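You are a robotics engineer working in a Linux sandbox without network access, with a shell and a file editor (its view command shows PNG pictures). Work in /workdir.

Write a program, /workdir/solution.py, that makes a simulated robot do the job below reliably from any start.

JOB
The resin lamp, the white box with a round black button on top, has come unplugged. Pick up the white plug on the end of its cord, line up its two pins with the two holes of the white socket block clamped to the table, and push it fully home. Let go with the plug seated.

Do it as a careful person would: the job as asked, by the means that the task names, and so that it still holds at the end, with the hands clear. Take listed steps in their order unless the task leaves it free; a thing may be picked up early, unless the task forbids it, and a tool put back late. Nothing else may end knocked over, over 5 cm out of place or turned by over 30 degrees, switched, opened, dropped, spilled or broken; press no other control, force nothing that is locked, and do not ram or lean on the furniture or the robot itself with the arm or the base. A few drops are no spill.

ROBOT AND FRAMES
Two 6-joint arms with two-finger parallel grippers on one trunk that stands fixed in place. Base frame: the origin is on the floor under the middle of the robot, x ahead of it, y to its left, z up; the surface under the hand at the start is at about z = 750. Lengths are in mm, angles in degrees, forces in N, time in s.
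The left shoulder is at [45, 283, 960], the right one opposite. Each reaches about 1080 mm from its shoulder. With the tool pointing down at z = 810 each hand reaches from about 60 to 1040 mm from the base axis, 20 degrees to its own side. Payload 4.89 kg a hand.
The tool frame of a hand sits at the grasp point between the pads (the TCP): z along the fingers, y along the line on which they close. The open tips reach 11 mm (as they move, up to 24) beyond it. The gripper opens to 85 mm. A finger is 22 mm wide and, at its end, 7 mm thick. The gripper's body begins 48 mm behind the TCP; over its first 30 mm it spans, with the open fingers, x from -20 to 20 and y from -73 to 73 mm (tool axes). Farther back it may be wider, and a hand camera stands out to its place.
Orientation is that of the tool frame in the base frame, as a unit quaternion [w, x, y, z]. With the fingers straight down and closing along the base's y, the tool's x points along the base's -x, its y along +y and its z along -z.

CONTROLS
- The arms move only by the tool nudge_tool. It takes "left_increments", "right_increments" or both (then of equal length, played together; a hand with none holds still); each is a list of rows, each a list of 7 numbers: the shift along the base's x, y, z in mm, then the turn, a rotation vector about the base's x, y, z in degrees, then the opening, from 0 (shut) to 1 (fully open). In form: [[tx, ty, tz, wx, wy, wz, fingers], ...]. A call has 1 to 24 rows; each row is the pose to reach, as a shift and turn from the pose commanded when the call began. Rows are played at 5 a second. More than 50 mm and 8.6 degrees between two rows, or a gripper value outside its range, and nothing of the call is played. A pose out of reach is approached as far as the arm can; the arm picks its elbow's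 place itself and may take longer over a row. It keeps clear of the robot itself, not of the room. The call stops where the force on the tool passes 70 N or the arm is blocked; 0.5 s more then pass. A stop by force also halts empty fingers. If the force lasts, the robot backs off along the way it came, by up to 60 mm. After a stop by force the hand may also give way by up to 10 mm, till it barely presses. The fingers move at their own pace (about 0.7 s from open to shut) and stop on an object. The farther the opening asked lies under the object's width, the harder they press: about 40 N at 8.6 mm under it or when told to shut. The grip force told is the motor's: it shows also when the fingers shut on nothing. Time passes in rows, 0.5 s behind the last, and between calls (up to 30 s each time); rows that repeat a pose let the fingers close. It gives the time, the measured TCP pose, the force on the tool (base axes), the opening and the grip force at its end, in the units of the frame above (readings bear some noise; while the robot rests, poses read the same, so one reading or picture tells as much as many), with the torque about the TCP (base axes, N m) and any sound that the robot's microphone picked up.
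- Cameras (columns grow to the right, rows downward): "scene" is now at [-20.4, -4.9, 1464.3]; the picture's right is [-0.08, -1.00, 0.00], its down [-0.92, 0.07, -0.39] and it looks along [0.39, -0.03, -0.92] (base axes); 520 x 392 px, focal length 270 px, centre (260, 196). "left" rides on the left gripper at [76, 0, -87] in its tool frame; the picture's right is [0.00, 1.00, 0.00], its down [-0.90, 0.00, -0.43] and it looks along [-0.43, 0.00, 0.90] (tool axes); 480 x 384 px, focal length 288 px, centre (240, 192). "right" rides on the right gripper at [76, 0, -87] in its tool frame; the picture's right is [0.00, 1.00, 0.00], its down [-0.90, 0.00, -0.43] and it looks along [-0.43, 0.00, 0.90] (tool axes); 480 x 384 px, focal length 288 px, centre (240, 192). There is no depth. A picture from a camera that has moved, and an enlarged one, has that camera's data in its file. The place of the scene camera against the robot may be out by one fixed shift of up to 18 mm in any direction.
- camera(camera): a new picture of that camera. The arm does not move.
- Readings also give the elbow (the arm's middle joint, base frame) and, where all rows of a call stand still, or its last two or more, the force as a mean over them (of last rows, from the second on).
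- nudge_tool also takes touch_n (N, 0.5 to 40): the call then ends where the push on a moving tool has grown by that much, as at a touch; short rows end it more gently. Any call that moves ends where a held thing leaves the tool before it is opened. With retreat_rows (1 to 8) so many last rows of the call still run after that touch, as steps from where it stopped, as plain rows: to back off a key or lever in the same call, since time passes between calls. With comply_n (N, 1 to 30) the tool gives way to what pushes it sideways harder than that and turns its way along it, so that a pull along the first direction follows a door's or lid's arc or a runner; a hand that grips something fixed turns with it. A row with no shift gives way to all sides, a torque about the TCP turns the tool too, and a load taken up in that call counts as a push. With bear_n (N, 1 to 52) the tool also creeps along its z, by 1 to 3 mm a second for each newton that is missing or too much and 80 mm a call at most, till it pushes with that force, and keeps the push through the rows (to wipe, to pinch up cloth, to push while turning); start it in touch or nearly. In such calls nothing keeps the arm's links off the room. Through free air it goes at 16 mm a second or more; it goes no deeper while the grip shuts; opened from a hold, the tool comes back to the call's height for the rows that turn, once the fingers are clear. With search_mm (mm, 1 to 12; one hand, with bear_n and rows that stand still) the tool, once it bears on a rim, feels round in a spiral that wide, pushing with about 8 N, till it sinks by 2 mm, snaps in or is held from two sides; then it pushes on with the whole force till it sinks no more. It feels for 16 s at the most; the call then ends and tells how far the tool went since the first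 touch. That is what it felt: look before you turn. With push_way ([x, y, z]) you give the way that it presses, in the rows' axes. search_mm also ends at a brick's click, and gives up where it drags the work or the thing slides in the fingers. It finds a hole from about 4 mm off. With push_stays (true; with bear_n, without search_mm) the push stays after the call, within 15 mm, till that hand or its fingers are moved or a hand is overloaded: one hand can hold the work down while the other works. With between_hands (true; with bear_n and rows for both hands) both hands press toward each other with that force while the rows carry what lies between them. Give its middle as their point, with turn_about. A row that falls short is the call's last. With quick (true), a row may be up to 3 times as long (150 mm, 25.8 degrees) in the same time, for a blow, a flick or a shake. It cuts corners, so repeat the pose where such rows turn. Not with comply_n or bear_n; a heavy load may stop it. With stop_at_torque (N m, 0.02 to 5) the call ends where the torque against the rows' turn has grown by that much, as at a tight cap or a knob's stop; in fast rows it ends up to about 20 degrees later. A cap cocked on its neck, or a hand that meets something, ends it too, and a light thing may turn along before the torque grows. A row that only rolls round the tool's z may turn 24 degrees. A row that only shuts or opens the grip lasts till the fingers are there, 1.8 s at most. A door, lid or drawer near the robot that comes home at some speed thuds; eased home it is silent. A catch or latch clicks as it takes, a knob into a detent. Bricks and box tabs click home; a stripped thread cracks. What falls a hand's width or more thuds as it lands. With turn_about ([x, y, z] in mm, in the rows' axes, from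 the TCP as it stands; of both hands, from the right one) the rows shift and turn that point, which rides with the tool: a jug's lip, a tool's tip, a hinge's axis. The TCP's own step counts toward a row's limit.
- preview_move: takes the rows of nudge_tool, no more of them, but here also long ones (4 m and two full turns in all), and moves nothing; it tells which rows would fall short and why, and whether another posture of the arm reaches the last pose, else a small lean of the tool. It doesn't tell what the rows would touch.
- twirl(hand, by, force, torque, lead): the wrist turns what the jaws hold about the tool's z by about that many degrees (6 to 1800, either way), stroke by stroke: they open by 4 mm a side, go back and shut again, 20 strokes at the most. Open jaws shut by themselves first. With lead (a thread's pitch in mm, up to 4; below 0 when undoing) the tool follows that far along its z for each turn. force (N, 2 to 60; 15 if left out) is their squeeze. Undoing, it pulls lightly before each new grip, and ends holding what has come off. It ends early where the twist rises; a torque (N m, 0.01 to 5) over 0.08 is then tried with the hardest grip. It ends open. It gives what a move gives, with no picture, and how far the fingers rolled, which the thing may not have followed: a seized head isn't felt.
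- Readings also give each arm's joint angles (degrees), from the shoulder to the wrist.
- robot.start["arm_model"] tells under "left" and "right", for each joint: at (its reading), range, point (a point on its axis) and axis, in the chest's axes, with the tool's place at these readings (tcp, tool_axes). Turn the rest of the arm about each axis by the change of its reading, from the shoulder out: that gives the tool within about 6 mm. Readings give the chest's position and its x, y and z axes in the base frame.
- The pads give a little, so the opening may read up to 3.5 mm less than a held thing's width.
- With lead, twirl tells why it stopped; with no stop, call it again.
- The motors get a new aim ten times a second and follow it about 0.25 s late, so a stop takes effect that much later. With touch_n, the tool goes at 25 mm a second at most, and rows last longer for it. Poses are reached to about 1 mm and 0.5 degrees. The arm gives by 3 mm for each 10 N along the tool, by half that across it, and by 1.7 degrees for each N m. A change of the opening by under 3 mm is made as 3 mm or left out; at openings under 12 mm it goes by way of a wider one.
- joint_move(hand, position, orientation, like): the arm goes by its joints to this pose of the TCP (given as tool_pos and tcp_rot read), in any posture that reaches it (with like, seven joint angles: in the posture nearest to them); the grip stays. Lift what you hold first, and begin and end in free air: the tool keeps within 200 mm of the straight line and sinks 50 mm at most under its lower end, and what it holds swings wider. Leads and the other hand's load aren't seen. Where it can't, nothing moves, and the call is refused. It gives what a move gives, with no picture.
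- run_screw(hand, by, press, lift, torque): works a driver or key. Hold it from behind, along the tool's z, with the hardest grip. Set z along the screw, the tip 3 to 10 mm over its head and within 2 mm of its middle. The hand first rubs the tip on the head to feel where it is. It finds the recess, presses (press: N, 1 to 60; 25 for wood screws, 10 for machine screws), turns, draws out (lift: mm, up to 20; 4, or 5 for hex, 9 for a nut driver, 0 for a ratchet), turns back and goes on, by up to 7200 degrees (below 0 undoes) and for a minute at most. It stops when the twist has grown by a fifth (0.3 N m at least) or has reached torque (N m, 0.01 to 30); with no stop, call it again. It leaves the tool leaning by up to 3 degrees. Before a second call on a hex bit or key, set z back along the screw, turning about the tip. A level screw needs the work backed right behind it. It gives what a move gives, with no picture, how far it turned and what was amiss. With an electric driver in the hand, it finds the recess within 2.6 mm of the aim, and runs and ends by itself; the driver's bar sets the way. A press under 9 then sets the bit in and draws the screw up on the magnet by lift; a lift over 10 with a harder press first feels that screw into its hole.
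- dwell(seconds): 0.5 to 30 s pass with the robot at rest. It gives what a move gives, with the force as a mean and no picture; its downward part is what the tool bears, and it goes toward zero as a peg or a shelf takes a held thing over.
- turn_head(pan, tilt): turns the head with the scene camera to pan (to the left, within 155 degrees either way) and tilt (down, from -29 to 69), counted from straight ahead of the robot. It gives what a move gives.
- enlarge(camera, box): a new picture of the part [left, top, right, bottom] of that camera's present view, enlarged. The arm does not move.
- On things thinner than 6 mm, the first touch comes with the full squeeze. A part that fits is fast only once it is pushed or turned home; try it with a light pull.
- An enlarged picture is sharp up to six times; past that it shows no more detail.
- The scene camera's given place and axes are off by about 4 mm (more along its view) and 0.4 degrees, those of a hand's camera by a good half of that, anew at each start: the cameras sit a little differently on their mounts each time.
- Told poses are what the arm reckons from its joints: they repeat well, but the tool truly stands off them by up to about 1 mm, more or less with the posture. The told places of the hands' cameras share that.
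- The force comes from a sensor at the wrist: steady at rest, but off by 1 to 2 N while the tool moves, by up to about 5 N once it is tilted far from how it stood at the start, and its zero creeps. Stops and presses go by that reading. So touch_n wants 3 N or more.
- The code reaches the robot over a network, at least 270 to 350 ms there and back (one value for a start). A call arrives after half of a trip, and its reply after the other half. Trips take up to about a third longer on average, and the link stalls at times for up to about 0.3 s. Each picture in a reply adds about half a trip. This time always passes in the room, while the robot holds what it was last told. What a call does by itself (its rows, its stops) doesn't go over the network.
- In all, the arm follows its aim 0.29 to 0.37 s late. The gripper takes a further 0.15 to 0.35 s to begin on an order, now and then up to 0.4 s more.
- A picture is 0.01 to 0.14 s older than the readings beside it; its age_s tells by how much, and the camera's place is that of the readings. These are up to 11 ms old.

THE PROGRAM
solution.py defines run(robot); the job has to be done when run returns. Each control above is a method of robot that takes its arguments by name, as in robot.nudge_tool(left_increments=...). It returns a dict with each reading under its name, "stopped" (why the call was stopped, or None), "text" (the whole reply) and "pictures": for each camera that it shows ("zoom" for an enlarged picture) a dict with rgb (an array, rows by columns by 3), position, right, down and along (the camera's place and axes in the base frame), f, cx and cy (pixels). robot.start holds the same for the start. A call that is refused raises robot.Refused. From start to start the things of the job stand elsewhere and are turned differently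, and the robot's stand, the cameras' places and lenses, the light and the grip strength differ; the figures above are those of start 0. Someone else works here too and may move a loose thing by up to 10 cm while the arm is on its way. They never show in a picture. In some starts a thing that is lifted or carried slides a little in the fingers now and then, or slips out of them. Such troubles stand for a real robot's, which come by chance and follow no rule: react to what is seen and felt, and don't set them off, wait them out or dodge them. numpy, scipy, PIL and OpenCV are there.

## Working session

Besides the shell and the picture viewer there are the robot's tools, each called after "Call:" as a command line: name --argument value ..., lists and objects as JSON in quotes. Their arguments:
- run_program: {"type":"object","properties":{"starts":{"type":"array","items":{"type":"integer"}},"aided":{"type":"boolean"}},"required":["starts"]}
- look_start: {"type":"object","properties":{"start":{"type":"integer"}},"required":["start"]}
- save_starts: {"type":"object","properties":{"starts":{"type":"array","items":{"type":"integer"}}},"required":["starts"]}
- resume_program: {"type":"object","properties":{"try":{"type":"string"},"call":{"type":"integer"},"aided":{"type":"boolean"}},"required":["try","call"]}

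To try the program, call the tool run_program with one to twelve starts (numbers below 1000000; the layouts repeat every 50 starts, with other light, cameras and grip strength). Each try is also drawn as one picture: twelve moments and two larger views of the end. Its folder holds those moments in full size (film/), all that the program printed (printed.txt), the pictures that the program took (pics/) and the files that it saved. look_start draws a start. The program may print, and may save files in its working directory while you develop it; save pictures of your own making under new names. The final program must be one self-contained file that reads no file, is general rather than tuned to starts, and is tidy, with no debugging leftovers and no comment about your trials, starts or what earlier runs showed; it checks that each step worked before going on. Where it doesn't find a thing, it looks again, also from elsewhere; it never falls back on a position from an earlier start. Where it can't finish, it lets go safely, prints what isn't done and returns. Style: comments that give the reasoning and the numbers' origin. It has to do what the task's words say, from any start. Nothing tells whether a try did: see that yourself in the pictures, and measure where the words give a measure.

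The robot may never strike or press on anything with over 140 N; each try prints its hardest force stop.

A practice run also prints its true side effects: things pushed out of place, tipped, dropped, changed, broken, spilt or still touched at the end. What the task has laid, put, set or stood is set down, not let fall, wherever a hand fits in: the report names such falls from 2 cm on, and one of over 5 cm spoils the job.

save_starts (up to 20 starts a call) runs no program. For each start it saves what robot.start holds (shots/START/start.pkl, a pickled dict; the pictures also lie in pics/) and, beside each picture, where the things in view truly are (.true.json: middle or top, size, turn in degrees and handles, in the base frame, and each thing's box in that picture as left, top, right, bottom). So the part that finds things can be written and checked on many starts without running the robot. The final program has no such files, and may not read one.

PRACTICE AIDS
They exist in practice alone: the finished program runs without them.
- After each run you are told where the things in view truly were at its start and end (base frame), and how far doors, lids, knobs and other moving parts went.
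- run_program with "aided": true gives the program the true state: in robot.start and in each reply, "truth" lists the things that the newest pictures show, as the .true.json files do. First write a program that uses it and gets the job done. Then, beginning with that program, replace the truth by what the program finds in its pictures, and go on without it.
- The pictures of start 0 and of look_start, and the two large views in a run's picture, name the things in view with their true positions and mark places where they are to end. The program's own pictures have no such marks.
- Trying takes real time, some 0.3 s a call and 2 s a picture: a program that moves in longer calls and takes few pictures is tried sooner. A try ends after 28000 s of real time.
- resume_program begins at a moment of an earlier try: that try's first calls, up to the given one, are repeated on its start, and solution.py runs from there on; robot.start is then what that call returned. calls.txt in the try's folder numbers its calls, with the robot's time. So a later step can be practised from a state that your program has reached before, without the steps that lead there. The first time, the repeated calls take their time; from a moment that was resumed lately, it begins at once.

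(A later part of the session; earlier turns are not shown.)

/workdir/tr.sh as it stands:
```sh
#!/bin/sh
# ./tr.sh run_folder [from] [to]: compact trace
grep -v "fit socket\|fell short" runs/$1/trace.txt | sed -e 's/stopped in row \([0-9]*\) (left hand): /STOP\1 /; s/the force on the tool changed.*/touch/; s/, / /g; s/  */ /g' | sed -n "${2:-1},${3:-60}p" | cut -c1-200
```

Call:
run_program --starts '[62,65,66,67,69,70,71,72,73,75,77,78]'

```text
start 62: the program ran to its end; ended at 136 s after 75 calls; force stops 0; side effects: none; picture: runs/016_start62/film.png
truly, at the start (base frame, mm): resin lamp plug middle [443.0, 72.0, 772.0], turned -103.0 degrees; socket middle [355.0, 110.0, 782.0], turned 90.0 degrees; resin lamp button middle [490.0, -90.0, 843.0], slid to -0.0 (shut 0.0, open 2.0); back roller middle [656.0, 195.0, 855.0], turned to 0.0 degrees (shut 0.0, open 360.0); sponge middle [665.0, 15.0, 766.0]; resin lamp middle [455.0, -140.0, 795.0], turned 90.0 degrees; resin lamp drawer middle [492.0, -140.0, 774.0], slid to 0.0 (shut 0.0, open 100.0); clay roller crank middle [684.0, 243.0, 874.0], turned to 0.0 degrees (shut 0.0, open 360.0); resin lamp cord middle [406.0, 43.0, 762.0]; pink polymer clay slab middle [790.0, 20.0, 754.0], turned 96.0 degrees; resin pot lid middle [578.0, -259.0, 779.0], turned 90.0 degrees; rinsing cup middle [725.0, -222.0, 788.0], turned 90.0 degrees; resin pot middle [578.0, -259.0, 765.0], turned 90.0 degrees; green paint pot lid middle [601.0, -319.0, 779.0], turned 90.0 degrees; green paint pot middle [601.0, -319.0, 765.0], turned 90.0 degrees; yellow clay ball middle [684.0, -300.0, 763.0]
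truly, at the end (base frame, mm): resin lamp plug middle [355.0, 110.0, 796.0], turned 90.0 degrees; socket middle [355.0, 110.0, 782.0], turned 90.0 degrees; resin lamp cord middle [400.0, 47.0, 769.0]; paint brush middle [426.0, -535.0, 837.0], turned 90.0 degrees; paint brush middle [391.0, -506.0, 837.0], turned 90.0 degrees; paint brush middle [384.0, -550.0, 838.0], turned 91.0 degrees; resin lamp button middle [490.0, -90.0, 843.0], slid to -0.0 (shut 0.0, open 2.0); banding wheel plate middle [435.0, -365.0, 800.0], turned to -0.0 degrees (shut 0.0, open 360.0); brush cup middle [400.0, -530.0, 795.0], turned 90.0 degrees; resin lamp middle [455.0, -140.0, 795.0], turned 90.0 degrees; blue paint pot lid middle [572.0, -388.0, 779.0], turned 90.0 degrees; yellow paint pot lid middle [585.0, -500.0, 779.0], turned 90.0 degrees; red paint pot lid middle [612.0, -442.0, 779.0], turned 90.0 degrees; cone modelling tool middle [597.0, -627.0, 826.0], turned 129.0 degrees; ball modelling tool middle [587.0, -634.0, 825.0], turned 116.0 degrees; banding wheel middle [435.0, -365.0, 770.0], turned 90.0 degrees
truly, parts that move: resin lamp button slides from 0 (shut) to 2 (open) mm: -0 at the start, -0 to -0 on the way, -0 at the end; back roller turns from 0 (shut) to 360 (open) degrees: 0 at the start, 0 to 0 on the way, 0 at the end; resin lamp drawer slides from 0 (shut) to 100 (open) mm: 0 at the start, 0 to 0 on the way, 0 at the end; clay roller crank turns from 0 (shut) to 360 (open) degrees: 0 at the start, 0 to 0 on the way, 0 at the end; banding wheel plate turns from 0 (shut) to 360 (open) degrees: -0 at the start, -0 to -0 on the way, -0 at the end
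The plug is home.

start 65: the program ran to its end; ended at 135 s after 73 calls; force stops 0; side effects: none; picture: runs/016_start65/film.png
truly, at the start (base frame, mm): resin lamp plug middle [496.0, -11.0, 771.0], turned -83.0 degrees; socket middle [305.0, 60.0, 782.0], turned 90.0 degrees; clay roller crank middle [634.0, 193.0, 874.0], turned to 0.0 degrees (shut 0.0, open 360.0); back roller middle [606.0, 145.0, 855.0], turned to 0.0 degrees (shut 0.0, open 360.0); resin lamp button middle [440.0, -140.0, 843.0], slid to -0.0 (shut 0.0, open 2.0); rinsing cup middle [675.0, -272.0, 788.0], turned 90.0 degrees; resin pot lid middle [528.0, -309.0, 779.0], turned 90.0 degrees; resin lamp middle [405.0, -190.0, 795.0], turned 90.0 degrees; resin pot middle [528.0, -309.0, 765.0], turned 90.0 degrees; green paint pot lid middle [551.0, -369.0, 779.0], turned 90.0 degrees; resin lamp drawer middle [442.0, -190.0, 774.0], slid to 0.0 (shut 0.0, open 100.0); yellow clay ball middle [634.0, -350.0, 763.0]; green paint pot middle [551.0, -369.0, 765.0], turned 90.0 degrees; sponge middle [615.0, -35.0, 766.0]; clay disc middle [739.0, -321.0, 754.0], turned 90.0 degrees; blue paint pot lid middle [522.0, -438.0, 779.0], turned 90.0 degrees
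truly, at the end (base frame, mm): resin lamp plug middle [305.0, 60.0, 796.0], turned 90.0 degrees; socket middle [305.0, 60.0, 782.0], turned 90.0 degrees; resin lamp cord middle [360.0, -11.0, 784.0]; resin lamp button middle [440.0, -140.0, 843.0], slid to -0.0 (shut 0.0, open 2.0); paint brush middle [376.0, -585.0, 837.0], turned 90.0 degrees; banding wheel plate middle [385.0, -415.0, 800.0], turned to -0.0 degrees (shut 0.0, open 360.0); blue paint pot lid middle [522.0, -438.0, 779.0], turned 90.0 degrees; resin lamp middle [405.0, -190.0, 795.0], turned 90.0 degrees; red paint pot lid middle [562.0, -492.0, 779.0], turned 90.0 degrees; green paint pot lid middle [551.0, -369.0, 779.0], turned 90.0 degrees; yellow paint pot lid middle [535.0, -550.0, 779.0], turned 90.0 degrees; blue paint pot middle [522.0, -438.0, 765.0], turned 90.0 degrees; red paint pot middle [562.0, -492.0, 765.0], turned 90.0 degrees; banding wheel middle [385.0, -415.0, 770.0], turned 90.0 degrees; resin pot lid middle [528.0, -309.0, 779.0], turned 90.0 degrees; green paint pot middle [551.0, -369.0, 765.0], turned 90.0 degrees
truly, parts that move: clay roller crank turns from 0 (shut) to 360 (open) degrees: 0 at the start, 0 to 0 on the way, 0 at the end; back roller turns from 0 (shut) to 360 (open) degrees: 0 at the start, 0 to 0 on the way, 0 at the end; resin lamp button slides from 0 (shut) to 2 (open) mm: -0 at the start, -0 to -0 on the way, -0 at the end; resin lamp drawer slides from 0 (shut) to 100 (open) mm: 0 at the start, 0 to 0 on the way, 0 at the end; banding wheel plate turns from 0 (shut) to 360 (open) degrees: -0 at the start, -0 to -0 on the way, -0 at the end
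The plug is home.

start 66: the program ran to its end; ended at 136 s after 70 calls; force stops 0; side effects: none; picture: runs/016_start66/film.png
truly, at the start (base frame, mm): resin lamp plug middle [491.0, -6.0, 770.0], turned 80.0 degrees; socket middle [305.0, 110.0, 782.0], turned 90.0 degrees; resin lamp button middle [440.0, -90.0, 843.0], slid to -0.0 (shut 0.0, open 2.0); clay roller crank middle [634.0, 243.0, 874.0], turned to 0.0 degrees (shut 0.0, open 360.0); resin lamp middle [405.0, -140.0, 795.0], turned 90.0 degrees; resin pot lid middle [528.0, -259.0, 779.0], turned 90.0 degrees; back roller middle [606.0, 195.0, 855.0], turned to 0.0 degrees (shut 0.0, open 360.0); resin lamp drawer middle [442.0, -140.0, 774.0], slid to 0.0 (shut 0.0, open 100.0); resin pot middle [528.0, -259.0, 765.0], turned 90.0 degrees; rinsing cup middle [675.0, -222.0, 788.0], turned 90.0 degrees; green paint pot lid middle [551.0, -319.0, 779.0], turned 90.0 degrees; green paint pot middle [551.0, -319.0, 765.0], turned 90.0 degrees; resin lamp cord middle [479.0, 10.0, 762.0]; yellow clay ball middle [634.0, -300.0, 763.0]; sponge middle [616.0, 15.0, 766.0]; blue paint pot lid middle [522.0, -388.0, 779.0], turned 90.0 degrees
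truly, at the end (base frame, mm): resin lamp plug middle [305.0, 110.0, 796.0], turned -90.0 degrees; socket middle [305.0, 110.0, 782.0], turned 90.0 degrees; resin lamp cord middle [308.0, 38.0, 782.0]; resin lamp button middle [440.0, -90.0, 843.0], slid to -0.0 (shut 0.0, open 2.0); paint brush middle [376.0, -535.0, 837.0], turned 90.0 degrees; paint brush middle [341.0, -506.0, 837.0], turned 90.0 degrees; paint brush middle [334.0, -550.0, 838.0], turned 91.0 degrees; banding wheel plate middle [385.0, -365.0, 800.0], turned to -0.0 degrees (shut 0.0, open 360.0); resin lamp middle [405.0, -140.0, 795.0], turned 90.0 degrees; yellow paint pot lid middle [535.0, -500.0, 779.0], turned 90.0 degrees; blue paint pot lid middle [522.0, -388.0, 779.0], turned 90.0 degrees; red paint pot lid middle [562.0, -442.0, 779.0], turned 90.0 degrees; cone modelling tool middle [547.0, -627.0, 826.0], turned 129.0 degrees; ball modelling tool middle [537.0, -634.0, 825.0], turned 116.0 degrees; yellow paint pot middle [535.0, -500.0, 765.0], turned 90.0 degrees; brush cup middle [350.0, -530.0, 795.0], turned 90.0 degrees
truly, parts that move: resin lamp button slides from 0 (shut) to 2 (open) mm: -0 at the start, -0 to -0 on the way, -0 at the end; clay roller crank turns from 0 (shut) to 360 (open) degrees: 0 at the start, 0 to 0 on the way, 0 at the end; back roller turns from 0 (shut) to 360 (open) degrees: 0 at the start, 0 to 0 on the way, 0 at the end; resin lamp drawer slides from 0 (shut) to 100 (open) mm: 0 at the start, 0 to 0 on the way, 0 at the end; banding wheel plate turns from 0 (shut) to 360 (open) degrees: -0 at the start, -0 to -0 on the way, -0 at the end
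The plug is home.

start 67: the program ran to its end; ended at 164 s after 81 calls; force stops 0; side effects: none; picture: runs/016_start67/film.png
truly, at the start (base frame, mm): resin lamp plug middle [583.0, -189.0, 771.0], turned 159.0 degrees; socket middle [355.0, 10.0, 782.0], turned 90.0 degrees; clay roller crank middle [684.0, 143.0, 874.0], turned to 0.0 degrees (shut 0.0, open 360.0); back roller middle [656.0, 95.0, 855.0], turned to 0.0 degrees (shut 0.0, open 360.0); green paint pot lid middle [601.0, -419.0, 779.0], turned 90.0 degrees; resin pot lid middle [578.0, -359.0, 779.0], turned 90.0 degrees; blue paint pot lid middle [572.0, -488.0, 779.0], turned 90.0 degrees; rinsing cup middle [725.0, -322.0, 788.0], turned 90.0 degrees; yellow clay ball middle [684.0, -400.0, 763.0]; green paint pot middle [601.0, -419.0, 765.0], turned 90.0 degrees; red paint pot lid middle [612.0, -542.0, 779.0], turned 90.0 degrees; sponge middle [665.0, -85.0, 766.0]; blue paint pot middle [572.0, -488.0, 765.0], turned 90.0 degrees; resin lamp cord middle [535.0, -105.0, 765.0]; red paint pot middle [612.0, -542.0, 765.0], turned 90.0 degrees; clay disc middle [790.0, -441.0, 754.0], turned 90.0 degrees
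truly, at the end (base frame, mm): resin lamp plug middle [355.0, 10.0, 795.0], turned 90.0 degrees; socket middle [355.0, 10.0, 782.0], turned 90.0 degrees; resin lamp cord middle [433.0, -49.0, 775.0]; resin lamp button middle [490.0, -190.0, 843.0], slid to -0.0 (shut 0.0, open 2.0); banding wheel plate middle [435.0, -465.0, 800.0], turned to -0.0 degrees (shut 0.0, open 360.0); paint brush middle [391.0, -606.0, 837.0], turned 90.0 degrees; resin lamp middle [455.0, -240.0, 795.0], turned 90.0 degrees; paint brush middle [426.0, -635.0, 837.0], turned 90.0 degrees; blue paint pot lid middle [572.0, -488.0, 779.0], turned 90.0 degrees; banding wheel middle [435.0, -465.0, 770.0], turned 90.0 degrees; paint brush middle [384.0, -650.0, 838.0], turned 91.0 degrees; green paint pot lid middle [601.0, -419.0, 779.0], turned 90.0 degrees; resin pot lid middle [578.0, -359.0, 779.0], turned 90.0 degrees; blue paint pot middle [572.0, -488.0, 765.0], turned 90.0 degrees; resin lamp drawer middle [492.0, -240.0, 774.0], slid to 0.0 (shut 0.0, open 100.0); red paint pot lid middle [612.0, -542.0, 779.0], turned 90.0 degrees
truly, parts that move: clay roller crank turns from 0 (shut) to 360 (open) degrees: 0 at the start, 0 to 0 on the way, 0 at the end; back roller turns from 0 (shut) to 360 (open) degrees: 0 at the start, 0 to 0 on the way, 0 at the end; banding wheel plate turns from 0 (shut) to 360 (open) degrees: -0 at the start, -0 to -0 on the way, -0 at the end; resin lamp drawer slides from 0 (shut) to 100 (open) mm: 0 at the start, 0 to 0 on the way, 0 at the end; resin lamp button slides from 0 (shut) to 2 (open) mm: -0 at the start, -0 to -0 on the way, -0 at the end
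The plug is home.

start 69: the program ran to its end; ended at 128 s after 70 calls; force stops 0; side effects: none; picture: runs/016_start69/film.png
truly, at the start (base frame, mm): resin lamp plug middle [498.0, 34.0, 767.0], turned 120.0 degrees; socket middle [305.0, 110.0, 782.0], turned 90.0 degrees; clay roller crank middle [634.0, 243.0, 874.0], turned to 0.0 degrees (shut 0.0, open 360.0); resin lamp button middle [440.0, -90.0, 843.0], slid to -0.0 (shut 0.0, open 2.0); back roller middle [606.0, 195.0, 855.0], turned to 0.0 degrees (shut 0.0, open 360.0); resin pot lid middle [528.0, -259.0, 779.0], turned 90.0 degrees; rinsing cup middle [675.0, -222.0, 788.0], turned 90.0 degrees; green paint pot lid middle [551.0, -319.0, 779.0], turned 90.0 degrees; resin lamp middle [405.0, -140.0, 795.0], turned 90.0 degrees; resin lamp drawer middle [442.0, -140.0, 774.0], slid to 0.0 (shut 0.0, open 100.0); yellow clay ball middle [634.0, -300.0, 763.0]; green paint pot middle [551.0, -319.0, 765.0], turned 90.0 degrees; blue paint pot lid middle [522.0, -388.0, 779.0], turned 90.0 degrees; clay disc middle [739.0, -271.0, 754.0], turned 90.0 degrees; sponge middle [615.0, 15.0, 766.0]; blue paint pot middle [522.0, -388.0, 765.0], turned 90.0 degrees
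truly, at the end (base frame, mm): resin lamp plug middle [305.0, 110.0, 796.0], turned -90.0 degrees; socket middle [305.0, 110.0, 782.0], turned 90.0 degrees; resin lamp cord middle [309.0, 35.0, 792.0]; resin lamp button middle [440.0, -90.0, 843.0], slid to -0.0 (shut 0.0, open 2.0); paint brush middle [376.0, -535.0, 837.0], turned 90.0 degrees; back roller middle [606.0, 195.0, 855.0], turned to 0.0 degrees (shut 0.0, open 360.0); paint brush middle [341.0, -506.0, 837.0], turned 90.0 degrees; resin lamp middle [405.0, -140.0, 795.0], turned 90.0 degrees; paint brush middle [334.0, -550.0, 838.0], turned 91.0 degrees; banding wheel plate middle [385.0, -365.0, 800.0], turned to -0.0 degrees (shut 0.0, open 360.0); clay roller crank middle [634.0, 243.0, 874.0], turned to 0.0 degrees (shut 0.0, open 360.0); yellow paint pot lid middle [535.0, -500.0, 779.0], turned 90.0 degrees; blue paint pot lid middle [522.0, -388.0, 779.0], turned 90.0 degrees; red paint pot lid middle [562.0, -442.0, 779.0], turned 90.0 degrees; cone modelling tool middle [547.0, -627.0, 826.0], turned 129.0 degrees; resin lamp drawer middle [442.0, -140.0, 774.0], slid to 0.0 (shut 0.0, open 100.0)
truly, parts that move: clay roller crank turns from 0 (shut) to 360 (open) degrees: 0 at the start, 0 to 0 on the way, 0 at the end; resin lamp button slides from 0 (shut) to 2 (open) mm: -0 at the start, -0 to -0 on the way, -0 at the end; back roller turns from 0 (shut) to 360 (open) degrees: 0 at the start, 0 to 0 on the way, 0 at the end; resin lamp drawer slides from 0 (shut) to 100 (open) mm: 0 at the start, 0 to 0 on the way, 0 at the end; banding wheel plate turns from 0 (shut) to 360 (open) degrees: -0 at the start, -0 to -0 on the way, -0 at the end
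The plug is home.

start 70: the program ran to its end; ended at 125 s after 70 calls; force stops 0; side effects: none; picture: runs/016_start70/film.png
truly, at the start (base frame, mm): resin lamp plug middle [468.0, -1.0, 771.0], turned -72.0 degrees; socket middle [305.0, 10.0, 782.0], turned 90.0 degrees; clay roller crank middle [634.0, 143.0, 874.0], turned to 0.0 degrees (shut 0.0, open 360.0); resin lamp button middle [440.0, -190.0, 843.0], slid to -0.0 (shut 0.0, open 2.0); back roller middle [606.0, 95.0, 855.0], turned to 0.0 degrees (shut 0.0, open 360.0); resin lamp middle [405.0, -240.0, 795.0], turned 90.0 degrees; resin lamp drawer middle [442.0, -240.0, 774.0], slid to 0.0 (shut 0.0, open 100.0); sponge middle [615.0, -85.0, 766.0]; resin pot lid middle [528.0, -359.0, 779.0], turned 90.0 degrees; rinsing cup middle [675.0, -322.0, 788.0], turned 90.0 degrees; resin pot middle [528.0, -359.0, 765.0], turned 90.0 degrees; resin lamp cord middle [363.0, -59.0, 762.0]; green paint pot lid middle [551.0, -419.0, 779.0], turned 90.0 degrees; green paint pot middle [551.0, -419.0, 765.0], turned 90.0 degrees; pink polymer clay slab middle [740.0, -80.0, 754.0], turned 96.0 degrees; yellow clay ball middle [634.0, -400.0, 763.0]
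truly, at the end (base frame, mm): resin lamp plug middle [305.0, 10.0, 796.0], turned 90.0 degrees; socket middle [305.0, 10.0, 782.0], turned 90.0 degrees; resin lamp cord middle [349.0, -51.0, 769.0]; resin lamp button middle [440.0, -190.0, 843.0], slid to -0.0 (shut 0.0, open 2.0); banding wheel plate middle [385.0, -465.0, 800.0], turned to -0.0 degrees (shut 0.0, open 360.0); blue paint pot lid middle [522.0, -488.0, 779.0], turned 90.0 degrees; resin lamp middle [405.0, -240.0, 795.0], turned 90.0 degrees; green paint pot lid middle [551.0, -419.0, 779.0], turned 90.0 degrees; paint brush middle [341.0, -606.0, 837.0], turned 90.0 degrees; paint brush middle [376.0, -635.0, 837.0], turned 90.0 degrees; resin pot lid middle [528.0, -359.0, 779.0], turned 90.0 degrees; blue paint pot middle [522.0, -488.0, 765.0], turned 90.0 degrees; red paint pot lid middle [562.0, -542.0, 779.0], turned 90.0 degrees; green paint pot middle [551.0, -419.0, 765.0], turned 90.0 degrees; banding wheel middle [385.0, -465.0, 770.0], turned 90.0 degrees; resin pot middle [528.0, -359.0, 765.0], turned 90.0 degrees
truly, parts that move: clay roller crank turns from 0 (shut) to 360 (open) degrees: 0 at the start, 0 to 0 on the way, 0 at the end; resin lamp button slides from 0 (shut) to 2 (open) mm: -0 at the start, -0 to -0 on the way, -0 at the end; back roller turns from 0 (shut) to 360 (open) degrees: 0 at the start, 0 to 0 on the way, 0 at the end; resin lamp drawer slides from 0 (shut) to 100 (open) mm: 0 at the start, 0 to 0 on the way, 0 at the end; banding wheel plate turns from 0 (shut) to 360 (open) degrees: -0 at the start, -0 to -0 on the way, -0 at the end
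The plug is home.

start 71: the program ran to its end; ended at 194 s after 102 calls; force stops 0; side effects: none; picture: runs/016_start71/film.png
truly, at the start (base frame, mm): resin lamp plug middle [496.0, 10.0, 771.0], turned -13.0 degrees; socket middle [305.0, 60.0, 782.0], turned 90.0 degrees; clay roller crank middle [634.0, 193.0, 874.0], turned to 0.0 degrees (shut 0.0, open 360.0); back roller middle [606.0, 145.0, 855.0], turned to 0.0 degrees (shut 0.0, open 360.0); resin lamp button middle [440.0, -140.0, 843.0], slid to -0.0 (shut 0.0, open 2.0); resin lamp middle [405.0, -190.0, 795.0], turned 90.0 degrees; resin lamp drawer middle [442.0, -190.0, 774.0], slid to 0.0 (shut 0.0, open 100.0); resin pot lid middle [528.0, -309.0, 779.0], turned 90.0 degrees; resin pot middle [528.0, -309.0, 765.0], turned 90.0 degrees; rinsing cup middle [675.0, -272.0, 788.0], turned 90.0 degrees; green paint pot lid middle [551.0, -369.0, 779.0], turned 90.0 degrees; sponge middle [615.0, -35.0, 766.0]; green paint pot middle [551.0, -369.0, 765.0], turned 90.0 degrees; resin lamp cord middle [417.0, -35.0, 763.0]; yellow clay ball middle [634.0, -350.0, 763.0]; banding wheel plate middle [385.0, -415.0, 800.0], turned to -0.0 degrees (shut 0.0, open 360.0)
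truly, at the end (base frame, mm): resin lamp plug middle [305.0, 60.0, 796.0], turned 90.0 degrees; socket middle [305.0, 60.0, 782.0], turned 90.0 degrees; resin lamp cord middle [351.0, -12.0, 785.0]; resin lamp button middle [440.0, -140.0, 843.0], slid to -0.0 (shut 0.0, open 2.0); paint brush middle [376.0, -585.0, 837.0], turned 90.0 degrees; paint brush middle [341.0, -556.0, 837.0], turned 90.0 degrees; banding wheel plate middle [385.0, -415.0, 800.0], turned to -0.0 degrees (shut 0.0, open 360.0); blue paint pot lid middle [522.0, -438.0, 779.0], turned 90.0 degrees; resin lamp middle [405.0, -190.0, 795.0], turned 90.0 degrees; red paint pot lid middle [562.0, -492.0, 779.0], turned 90.0 degrees; paint brush middle [334.0, -600.0, 838.0], turned 91.0 degrees; green paint pot lid middle [551.0, -369.0, 779.0], turned 90.0 degrees; yellow paint pot lid middle [535.0, -550.0, 779.0], turned 90.0 degrees; blue paint pot middle [522.0, -438.0, 765.0], turned 90.0 degrees; red paint pot middle [562.0, -492.0, 765.0], turned 90.0 degrees; banding wheel middle [385.0, -415.0, 770.0], turned 90.0 degrees
truly, parts that move: clay roller crank turns from 0 (shut) to 360 (open) degrees: 0 at the start, 0 to 0 on the way, 0 at the end; back roller turns from 0 (shut) to 360 (open) degrees: 0 at the start, 0 to 0 on the way, 0 at the end; resin lamp button slides from 0 (shut) to 2 (open) mm: -0 at the start, -0 to -0 on the way, -0 at the end; resin lamp drawer slides from 0 (shut) to 100 (open) mm: 0 at the start, 0 to 0 on the way, 0 at the end; banding wheel plate turns from 0 (shut) to 360 (open) degrees: -0 at the start, -0 to -0 on the way, -0 at the end
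Starting over: the plug slipped out of the fingers.
The plug is home.

start 72: the program ran to its end; ended at 133 s after 77 calls; force stops 0; side effects: none; picture: runs/016_start72/film.png
truly, at the start (base frame, mm): resin lamp plug middle [438.0, 69.0, 771.0], turned -116.0 degrees; socket middle [305.0, 60.0, 782.0], turned 90.0 degrees; clay roller crank middle [634.0, 193.0, 874.0], turned to 0.0 degrees (shut 0.0, open 360.0); resin lamp button middle [440.0, -140.0, 843.0], slid to -0.0 (shut 0.0, open 2.0); back roller middle [606.0, 145.0, 855.0], turned to 0.0 degrees (shut 0.0, open 360.0); rinsing cup middle [675.0, -272.0, 788.0], turned 90.0 degrees; resin pot lid middle [528.0, -309.0, 779.0], turned 90.0 degrees; resin lamp middle [405.0, -190.0, 795.0], turned 90.0 degrees; sponge middle [615.0, -35.0, 766.0]; resin lamp drawer middle [442.0, -190.0, 774.0], slid to 0.0 (shut 0.0, open 100.0); resin pot middle [528.0, -309.0, 765.0], turned 90.0 degrees; green paint pot lid middle [551.0, -369.0, 779.0], turned 90.0 degrees; yellow clay ball middle [634.0, -350.0, 763.0]; green paint pot middle [551.0, -369.0, 765.0], turned 90.0 degrees; clay disc middle [739.0, -321.0, 754.0], turned 90.0 degrees; pink polymer clay slab middle [740.0, -30.0, 754.0], turned 96.0 degrees
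truly, at the end (base frame, mm): resin lamp plug middle [305.0, 60.0, 796.0], turned 90.0 degrees; socket middle [305.0, 60.0, 782.0], turned 90.0 degrees; resin lamp cord middle [346.0, -1.0, 770.0]; resin lamp button middle [440.0, -140.0, 843.0], slid to -0.0 (shut 0.0, open 2.0); paint brush middle [376.0, -585.0, 837.0], turned 90.0 degrees; paint brush middle [341.0, -556.0, 837.0], turned 90.0 degrees; banding wheel plate middle [385.0, -415.0, 800.0], turned to -0.0 degrees (shut 0.0, open 360.0); blue paint pot lid middle [522.0, -438.0, 779.0], turned 90.0 degrees; resin lamp middle [405.0, -190.0, 795.0], turned 90.0 degrees; red paint pot lid middle [562.0, -492.0, 779.0], turned 90.0 degrees; paint brush middle [334.0, -600.0, 838.0], turned 91.0 degrees; green paint pot lid middle [551.0, -369.0, 779.0], turned 90.0 degrees; yellow paint pot lid middle [535.0, -550.0, 779.0], turned 90.0 degrees; blue paint pot middle [522.0, -438.0, 765.0], turned 90.0 degrees; red paint pot middle [562.0, -492.0, 765.0], turned 90.0 degrees; banding wheel middle [385.0, -415.0, 770.0], turned 90.0 degrees
truly, parts that move: clay roller crank turns from 0 (shut) to 360 (open) degrees: 0 at the start, 0 to 0 on the way, 0 at the end; resin lamp button slides from 0 (shut) to 2 (open) mm: -0 at the start, -0 to -0 on the way, -0 at the end; back roller turns from 0 (shut) to 360 (open) degrees: 0 at the start, 0 to 0 on the way, 0 at the end; resin lamp drawer slides from 0 (shut) to 100 (open) mm: 0 at the start, 0 to 0 on the way, 0 at the end; banding wheel plate turns from 0 (shut) to 360 (open) degrees: -0 at the start, -0 to -0 on the way, -0 at the end
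The plug is home.

start 73: the program ran to its end; ended at 128 s after 70 calls; force stops 0; side effects: none; picture: runs/016_start73/film.png
truly, at the start (base frame, mm): resin lamp plug middle [488.0, -54.0, 771.0], turned -131.0 degrees; socket middle [355.0, 10.0, 782.0], turned 90.0 degrees; resin lamp button middle [490.0, -190.0, 843.0], slid to -0.0 (shut 0.0, open 2.0); clay roller crank middle [684.0, 143.0, 874.0], turned to 0.0 degrees (shut 0.0, open 360.0); back roller middle [656.0, 95.0, 855.0], turned to 0.0 degrees (shut 0.0, open 360.0); resin lamp middle [455.0, -240.0, 795.0], turned 90.0 degrees; resin pot lid middle [578.0, -359.0, 779.0], turned 90.0 degrees; resin lamp drawer middle [492.0, -240.0, 774.0], slid to 0.0 (shut 0.0, open 100.0); green paint pot lid middle [601.0, -419.0, 779.0], turned 90.0 degrees; resin pot middle [578.0, -359.0, 765.0], turned 90.0 degrees; banding wheel plate middle [435.0, -465.0, 800.0], turned to -0.0 degrees (shut 0.0, open 360.0); green paint pot middle [601.0, -419.0, 765.0], turned 90.0 degrees; blue paint pot lid middle [572.0, -488.0, 779.0], turned 90.0 degrees; rinsing cup middle [725.0, -322.0, 788.0], turned 90.0 degrees; yellow clay ball middle [684.0, -400.0, 763.0]; blue paint pot middle [572.0, -488.0, 765.0], turned 90.0 degrees
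truly, at the end (base frame, mm): resin lamp plug middle [355.0, 10.0, 796.0], turned 90.0 degrees; socket middle [355.0, 10.0, 782.0], turned 90.0 degrees; resin lamp cord middle [400.0, -51.0, 768.0]; resin lamp button middle [490.0, -190.0, 843.0], slid to -0.0 (shut 0.0, open 2.0); banding wheel plate middle [435.0, -465.0, 800.0], turned to -0.0 degrees (shut 0.0, open 360.0); paint brush middle [391.0, -606.0, 837.0], turned 90.0 degrees; paint brush middle [426.0, -634.0, 837.0], turned 90.0 degrees; resin lamp middle [455.0, -240.0, 795.0], turned 90.0 degrees; blue paint pot lid middle [572.0, -488.0, 779.0], turned 90.0 degrees; banding wheel middle [435.0, -465.0, 770.0], turned 90.0 degrees; paint brush middle [384.0, -649.0, 838.0], turned 91.0 degrees; green paint pot lid middle [601.0, -419.0, 779.0], turned 90.0 degrees; resin pot lid middle [578.0, -359.0, 779.0], turned 90.0 degrees; blue paint pot middle [572.0, -488.0, 765.0], turned 90.0 degrees; resin lamp drawer middle [492.0, -240.0, 774.0], slid to 0.0 (shut 0.0, open 100.0); red paint pot lid middle [612.0, -542.0, 779.0], turned 90.0 degrees
truly, parts that move: resin lamp button slides from 0 (shut) to 2 (open) mm: -0 at the start, -0 to -0 on the way, -0 at the end; clay roller crank turns from 0 (shut) to 360 (open) degrees: 0 at the start, 0 to 0 on the way, 0 at the end; back roller turns from 0 (shut) to 360 (open) degrees: 0 at the start, 0 to 0 on the way, 0 at the end; resin lamp drawer slides from 0 (shut) to 100 (open) mm: 0 at the start, 0 to 0 on the way, 0 at the end; banding wheel plate turns from 0 (shut) to 360 (open) degrees: -0 at the start, -0 to -0 on the way, -0 at the end
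The plug is home.

start 75: the program ran to its end; ended at 137 s after 72 calls; force stops 0; side effects: none; picture: runs/016_start75/film.png
truly, at the start (base frame, mm): resin lamp plug middle [577.0, 98.0, 771.0], turned 71.0 degrees; socket middle [355.0, 60.0, 782.0], turned 90.0 degrees; resin lamp button middle [490.0, -140.0, 843.0], slid to -0.0 (shut 0.0, open 2.0); resin lamp middle [455.0, -190.0, 795.0], turned 90.0 degrees; resin lamp drawer middle [492.0, -190.0, 774.0], slid to 0.0 (shut 0.0, open 100.0); resin pot lid middle [578.0, -309.0, 779.0], turned 90.0 degrees; resin pot middle [578.0, -309.0, 765.0], turned 90.0 degrees; resin lamp cord middle [538.0, -6.0, 764.0]; sponge middle [665.0, -35.0, 766.0]; clay roller crank middle [684.0, 193.0, 874.0], turned to 0.0 degrees (shut 0.0, open 360.0); rinsing cup middle [725.0, -272.0, 788.0], turned 90.0 degrees; green paint pot lid middle [601.0, -369.0, 779.0], turned 90.0 degrees; green paint pot middle [601.0, -369.0, 765.0], turned 90.0 degrees; banding wheel plate middle [435.0, -415.0, 800.0], turned to -0.0 degrees (shut 0.0, open 360.0); yellow clay ball middle [684.0, -350.0, 763.0]; back roller middle [656.0, 145.0, 855.0], turned to 0.0 degrees (shut 0.0, open 360.0)
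truly, at the end (base frame, mm): resin lamp plug middle [355.0, 60.0, 796.0], turned 90.0 degrees; socket middle [355.0, 60.0, 782.0], turned 90.0 degrees; resin lamp cord middle [466.0, 3.0, 779.0]; paint brush middle [391.0, -556.0, 837.0], turned 90.0 degrees; paint brush middle [426.0, -585.0, 837.0], turned 90.0 degrees; banding wheel plate middle [435.0, -415.0, 800.0], turned to -0.0 degrees (shut 0.0, open 360.0); paint brush middle [384.0, -600.0, 838.0], turned 91.0 degrees; resin lamp middle [458.0, -188.0, 795.0], turned 87.0 degrees; blue paint pot lid middle [572.0, -438.0, 779.0], turned 90.0 degrees; banding wheel middle [435.0, -415.0, 770.0], turned 90.0 degrees; brush cup middle [400.0, -580.0, 795.0], turned 90.0 degrees; red paint pot lid middle [612.0, -492.0, 779.0], turned 90.0 degrees; blue paint pot middle [572.0, -438.0, 765.0], turned 90.0 degrees; yellow paint pot lid middle [585.0, -550.0, 779.0], turned 90.0 degrees; green paint pot lid middle [601.0, -369.0, 779.0], turned 90.0 degrees; back roller middle [656.0, 145.0, 855.0], turned to 0.0 degrees (shut 0.0, open 360.0)
truly, parts that move: resin lamp button slides from 0 (shut) to 2 (open) mm: -0 at the start, -0 to -0 on the way, -0 at the end; resin lamp drawer slides from 0 (shut) to 100 (open) mm: 0 at the start, 0 to 0 on the way, 0 at the end; clay roller crank turns from 0 (shut) to 360 (open) degrees: 0 at the start, 0 to 0 on the way, 0 at the end; banding wheel plate turns from 0 (shut) to 360 (open) degrees: -0 at the start, -0 to -0 on the way, -0 at the end; back roller turns from 0 (shut) to 360 (open) degrees: 0 at the start, 0 to 0 on the way, 0 at the end
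The plug is home.

start 77: the program ran to its end; ended at 131 s after 68 calls; force stops 0; side effects: none; picture: runs/016_start77/film.png
truly, at the start (base frame, mm): resin lamp plug middle [394.0, 71.0, 771.0], turned -158.0 degrees; socket middle [305.0, 110.0, 782.0], turned 90.0 degrees; resin lamp button middle [440.0, -90.0, 843.0], slid to -0.0 (shut 0.0, open 2.0); back roller middle [606.0, 195.0, 855.0], turned to 0.0 degrees (shut 0.0, open 360.0); clay roller crank middle [634.0, 243.0, 874.0], turned to 0.0 degrees (shut 0.0, open 360.0); resin lamp cord middle [355.0, 50.0, 762.0]; resin lamp middle [405.0, -140.0, 795.0], turned 90.0 degrees; sponge middle [615.0, 15.0, 766.0]; resin lamp drawer middle [442.0, -140.0, 774.0], slid to 0.0 (shut 0.0, open 100.0); pink polymer clay slab middle [740.0, 20.0, 754.0], turned 96.0 degrees; resin pot lid middle [528.0, -259.0, 779.0], turned 90.0 degrees
truly, at the end (base frame, mm): resin lamp plug middle [305.0, 110.0, 796.0], turned 90.0 degrees; socket middle [305.0, 110.0, 782.0], turned 90.0 degrees; resin lamp cord middle [349.0, 47.0, 770.0]; paint brush middle [376.0, -535.0, 837.0], turned 90.0 degrees; resin lamp button middle [440.0, -90.0, 843.0], slid to -0.0 (shut 0.0, open 2.0); paint brush middle [341.0, -506.0, 837.0], turned 90.0 degrees; paint brush middle [334.0, -550.0, 838.0], turned 91.0 degrees; banding wheel plate middle [385.0, -365.0, 800.0], turned to -0.0 degrees (shut 0.0, open 360.0); yellow paint pot lid middle [535.0, -500.0, 779.0], turned 90.0 degrees; blue paint pot lid middle [522.0, -388.0, 779.0], turned 90.0 degrees; red paint pot lid middle [562.0, -442.0, 779.0], turned 90.0 degrees; resin lamp middle [405.0, -140.0, 795.0], turned 90.0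 degrees; cone modelling tool middle [547.0, -627.0, 826.0], turned 129.0 degrees; ball modelling tool middle [537.0, -634.0, 825.0], turned 116.0 degrees; yellow paint pot middle [535.0, -500.0, 765.0], turned 90.0 degrees; brush cup middle [350.0, -530.0, 795.0], turned 90.0 degrees
truly, parts that move: resin lamp button slides from 0 (shut) to 2 (open) mm: -0 at the start, -0 to -0 on the way, -0 at the end; back roller turns from 0 (shut) to 360 (open) degrees: 0 at the start, 0 to 0 on the way, 0 at the end; clay roller crank turns from 0 (shut) to 360 (open) degrees: 0 at the start, 0 to 0 on the way, 0 at the end; resin lamp drawer slides from 0 (shut) to 100 (open) mm: 0 at the start, 0 to 0 on the way, 0 at the end; banding wheel plate turns from 0 (shut) to 360 (open) degrees: -0 at the start, -0 to -0 on the way, -0 at the end
The plug is home.

start 78: the program ran to its end; ended at 137 s after 77 calls; force stops 0; side effects: none; picture: runs/016_start78/film.png
truly, at the start (base frame, mm): resin lamp plug middle [451.0, 72.0, 771.0], turned -157.0 degrees; socket middle [305.0, 60.0, 782.0], turned 90.0 degrees; rinsing cup middle [675.0, -272.0, 788.0], turned 90.0 degrees; resin lamp button middle [440.0, -140.0, 843.0], slid to -0.0 (shut 0.0, open 2.0); resin pot lid middle [528.0, -309.0, 779.0], turned 90.0 degrees; yellow clay ball middle [634.0, -350.0, 763.0]; resin pot middle [528.0, -309.0, 765.0], turned 90.0 degrees; green paint pot lid middle [551.0, -369.0, 779.0], turned 90.0 degrees; clay disc middle [739.0, -321.0, 754.0], turned 90.0 degrees; sponge middle [615.0, -35.0, 766.0]; green paint pot middle [551.0, -369.0, 765.0], turned 90.0 degrees; resin lamp middle [405.0, -190.0, 795.0], turned 90.0 degrees; clay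 disc middle [740.0, -391.0, 754.0], turned 90.0 degrees; clay roller crank middle [634.0, 193.0, 874.0], turned to 0.0 degrees (shut 0.0, open 360.0); pink polymer clay slab middle [740.0, -30.0, 754.0], turned 96.0 degrees; blue paint pot lid middle [522.0, -438.0, 779.0], turned 90.0 degrees
truly, at the end (base frame, mm): resin lamp plug middle [305.0, 60.0, 796.0], turned 90.0 degrees; socket middle [305.0, 60.0, 782.0], turned 90.0 degrees; resin lamp cord middle [373.0, 7.0, 774.0]; resin lamp button middle [440.0, -140.0, 843.0], slid to -0.0 (shut 0.0, open 2.0); paint brush middle [376.0, -585.0, 837.0], turned 90.0 degrees; paint brush middle [341.0, -556.0, 837.0], turned 90.0 degrees; banding wheel plate middle [385.0, -415.0, 800.0], turned to -0.0 degrees (shut 0.0, open 360.0); blue paint pot lid middle [522.0, -438.0, 779.0], turned 90.0 degrees; red paint pot lid middle [562.0, -492.0, 779.0], turned 90.0 degrees; paint brush middle [334.0, -600.0, 838.0], turned 91.0 degrees; resin lamp middle [405.0, -190.0, 795.0], turned 90.0 degrees; green paint pot lid middle [551.0, -369.0, 779.0], turned 90.0 degrees; yellow paint pot lid middle [535.0, -550.0, 779.0], turned 90.0 degrees; blue paint pot middle [522.0, -438.0, 765.0], turned 90.0 degrees; red paint pot middle [562.0, -492.0, 765.0], turned 90.0 degrees; banding wheel middle [385.0, -415.0, 770.0], turned 90.0 degrees
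truly, parts that move: resin lamp button slides from 0 (shut) to 2 (open) mm: -0 at the start, -0 to -0 on the way, -0 at the end; clay roller crank turns from 0 (shut) to 360 (open) degrees: 0 at the start, 0 to 0 on the way, 0 at the end; banding wheel plate turns from 0 (shut) to 360 (open) degrees: -0 at the start, -0 to -0 on the way, -0 at the end; back roller turns from 0 (shut) to 360 (open) degrees: 0 at the start, 0 to 0 on the way, 0 at the end; resin lamp drawer slides from 0 (shut) to 100 (open) mm: 0 at the start, 0 to 0 on the way, 0 at the end
The plug is home.
```

```bash
cd /workdir
cp -r src src_v016; for d in runs/016_start*; do echo "$d $(grep -c look $d/trace.txt) looks; $(grep 'find_plug' $d/trace.txt | awk '{print $NF}' | xargs) ; $(grep ' plan ' $d/trace.txt | awk '{print $4,$5,"w",$9,"cost",$12,$13}' | xargs); gaps $(grep seen_gap $d/trace.txt | awk '{print $NF}' | xargs); min grip $(grep ' grip ' $d/trace.txt | awk '{print $3}' | sort -n | head -1); search $(grep -c search_mm $d/trace.txt); snap $(grep -c 'snap' $d/trace.txt) $(grep cpu $d/trace.txt)"; done; ./tr.sh 016_start71 | sed -n 1,28p | cut -c1-210
```

```text
runs/016_start62 1 looks; 0.68 ; True 6 w 40.0 cost 20.0 12.9; gaps -0.07; min grip 0.92; search 0; snap 1  135.8 cpu 10
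runs/016_start65 1 looks; 0.96 ; False 138 w 36.0 cost 0.0 0.0; gaps -0.36; min grip 0.86; search 0; snap 1  134.8 cpu 5
runs/016_start66 1 looks; 0.8 ; False 312 w 36.0 cost 7.0 0.0; gaps -0.37; min grip 0.81; search 0; snap 1  135.9 cpu 7
runs/016_start67 7 looks; 0.74 ; False 312 w 40.0 cost 12.0 0.0; gaps 4.77 -0.34; min grip 0.76; search 0; snap 1  163.9 cpu 18
runs/016_start69 1 looks; 0.95 ; False 318 w 36.0 cost 13.0 19.2; gaps -0.29; min grip 0.91; search 0; snap 1  128.3 cpu 6
runs/016_start70 1 looks; 0.82 ; True 102 w 36.0 cost 0.0 0.0; gaps -0.35; min grip 0.89; search 0; snap 1  125.1 cpu 5
runs/016_start71 3 looks; 0.88 0.96 ; False 318 w 36.0 cost 0.0 0.0 False 312 w 36.0 cost 0.0 0.0; gaps -0.33; min grip 0.85; search 0; snap 1  193.7 cpu 13
runs/016_start72 1 looks; 0.87 ; True 108 w 36.0 cost 0.0 0.0; gaps -0.34; min grip 0.87; search 0; snap 1  132.5 cpu 5
runs/016_start73 1 looks; 0.94 ; True 108 w 36.0 cost 0.0 0.0; gaps -0.16; min grip 0.81; search 0; snap 1  127.7 cpu 6
runs/016_start75 1 looks; 0.85 ; False 318 w 36.0 cost 2.0 0.0; gaps -0.38; min grip 0.88; search 0; snap 1  136.7 cpu 6
runs/016_start77 1 looks; 0.84 ; True 42 w 36.0 cost 7.0 0.0; gaps 0.2; min grip 0.76; search 1; snap 1  131.1 cpu 5
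runs/016_start78 8 looks; 0.94 ; False 312 w 40.0 cost 8.0 0.0; gaps -0.45; min grip 0.76; search 0; snap 1  136.6 cpu 15
 22.3 socket True [305.4 60.1 792.7] hd-0.2 z[-0. -0.] mount [-0.9 2. -4.2 -0.1 -0.1 0. ]
 31.5 look [497. 10. 780.] 1.0
 58.3 find_plug [497.3 10.1 780.3] [496.3 9.7 779.9] hd-13.0 z[-0.9 -0.9] 0.88
 58.3 plan caught False 318 bulge 34 w 36.0 58.0 cost 0.0 0.0 tips [ 0. 0. -6.] pick [ 0.9 -0.9 -103. ] place [ 0. -0. -0.2] cord 0 True
 72.3 #39 l 8 {'touch_n': 6} [495.2 8.8 857.5] F [0.0 -0.4 1.2] T [0.06 0.01 0.0] w 58.5 0.1 
 72.3 fit plug_outlines 0.97 [0.1 0.6 1.1] 
 76.5 #41 l 7 {'touch_n': 6} [496.3 9.8 797.8] F [0.0 0.0 0.9] T [-0.02 -0.01 0.0] w 58.5 0.1 
 78.9 #42 l 1 {} [496.3 9.8 798.0] F [-0.3 -0.1 1.1] T [-0.01 -0.06 0.01] w 35.9 34.4 
 78.9 grip 0.98 slid [ 0.3 0.2 -0.3] [-2.1 0.7 -0.1] tips [191.4 -49.9 -43.2] tilt [0.4 1.1] hd -13.1 
 84.0 #44 l 7 {'touch_n': 7} [495.8 10.1 880.1] F [0.2 -0.5 -1.8] T [0.09 0.03 -0.02] w 35.9 34.2 
 84.0 grip 0.98 slid [ 0.6 0.2 -0.2] [-1. 0.6 -0.1] tips [191.4 -49. 39. ] tilt [-0. -0.2] hd -13.2 
 88.2 #46 l 15 {'touch_n': 7} [436.5 44.8 880.2] F [0.6 -0.4 0.6] T [0.07 0.08 0.0] w 0.0 27.6 STOP8 the held thing left the tool; the commanded pose is now the 
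 88.2 PRINT Starting over: the plug slipped out of the fingers.
 89.8 #47 l 3 {} [436.6 45.2 954.9] F [-0.1 -0.3 -0.6] T [0.04 0.0 -0.03] w 0.0 28.0 
 94.5 look [501. 41. 883.] 0.62
 94.5 look [472. 57. 781.] 0.96
 122.7 find_plug [471.9 57.3 780.5] [470.7 57.1 780.4] hd14.3 z[ 1. -1.9] 0.96
 122.7 plan caught False 312 bulge 44 w 36.0 58.0 cost 0.0 0.0 tips [ 0. 0. -6.] pick [ 1.9 1. -75.7] place [ 0. -0. -0.2] cord 0 True
 136.5 #72 l 8 {'touch_n': 6} [472.0 54.6 858.3] F [0.1 -0.1 0.4] T [0.02 0.02 0.0] w 58.5 0.1 
 136.5 fit plug_outlines 0.98 [-0.2 0.6 0.6] 
 140.6 #74 l 8 {'touch_n': 6} [470.9 57.4 797.8] F [0.8 0.2 0.8] T [-0.03 0.1 0.0] w 58.5 0.1 
 142.4 #75 l 1 {} [470.9 57.3 797.9] F [0.4 0.3 1.3] T [-0.02 0.05 -0.01] w 35.9 34.6 
 142.4 grip 0.91 slid [ 0.5 -0. 0.3] [-0.6 -0.7 -0.2] tips [165.7 -0.8 -42.7] tilt [ 0.1 -1.4] hd 14.0 
 147.5 #77 l 7 {'touch_n': 7} [470.8 57.7 879.5] F [-0.1 -0.5 -0.7] T [0.07 0.01 -0.01] w 35.9 35.2 
 147.5 grip 0.89 slid [ 0.7 -0.5 -0. ] [ 3. -0.6 -0.2] tips [165.4 1.1 38.7] tilt [ 1. -5.] hd 14.0 
 152.4 #79 l 12 {'touch_n': 7} [393.6 58.8 879.9] F [0.4 -0.2 -0.8] T [0.02 0.1 -0.06] w 35.9 35.1 
 152.4 grip 0.98 slid [ 0.2 -0.6 -0.7] [ 1.6 -0.2 -0.4] tips [90.7 -1.2 38.4] tilt [-1.6 0.3] hd 89.3 
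 157.9 #81 l 8 {'touch_n': 7} [304.7 60.3 851.7] F [0.9 -0.4 0.2] T [0.06 0.01 0.01] w 35.9 35.0 
```

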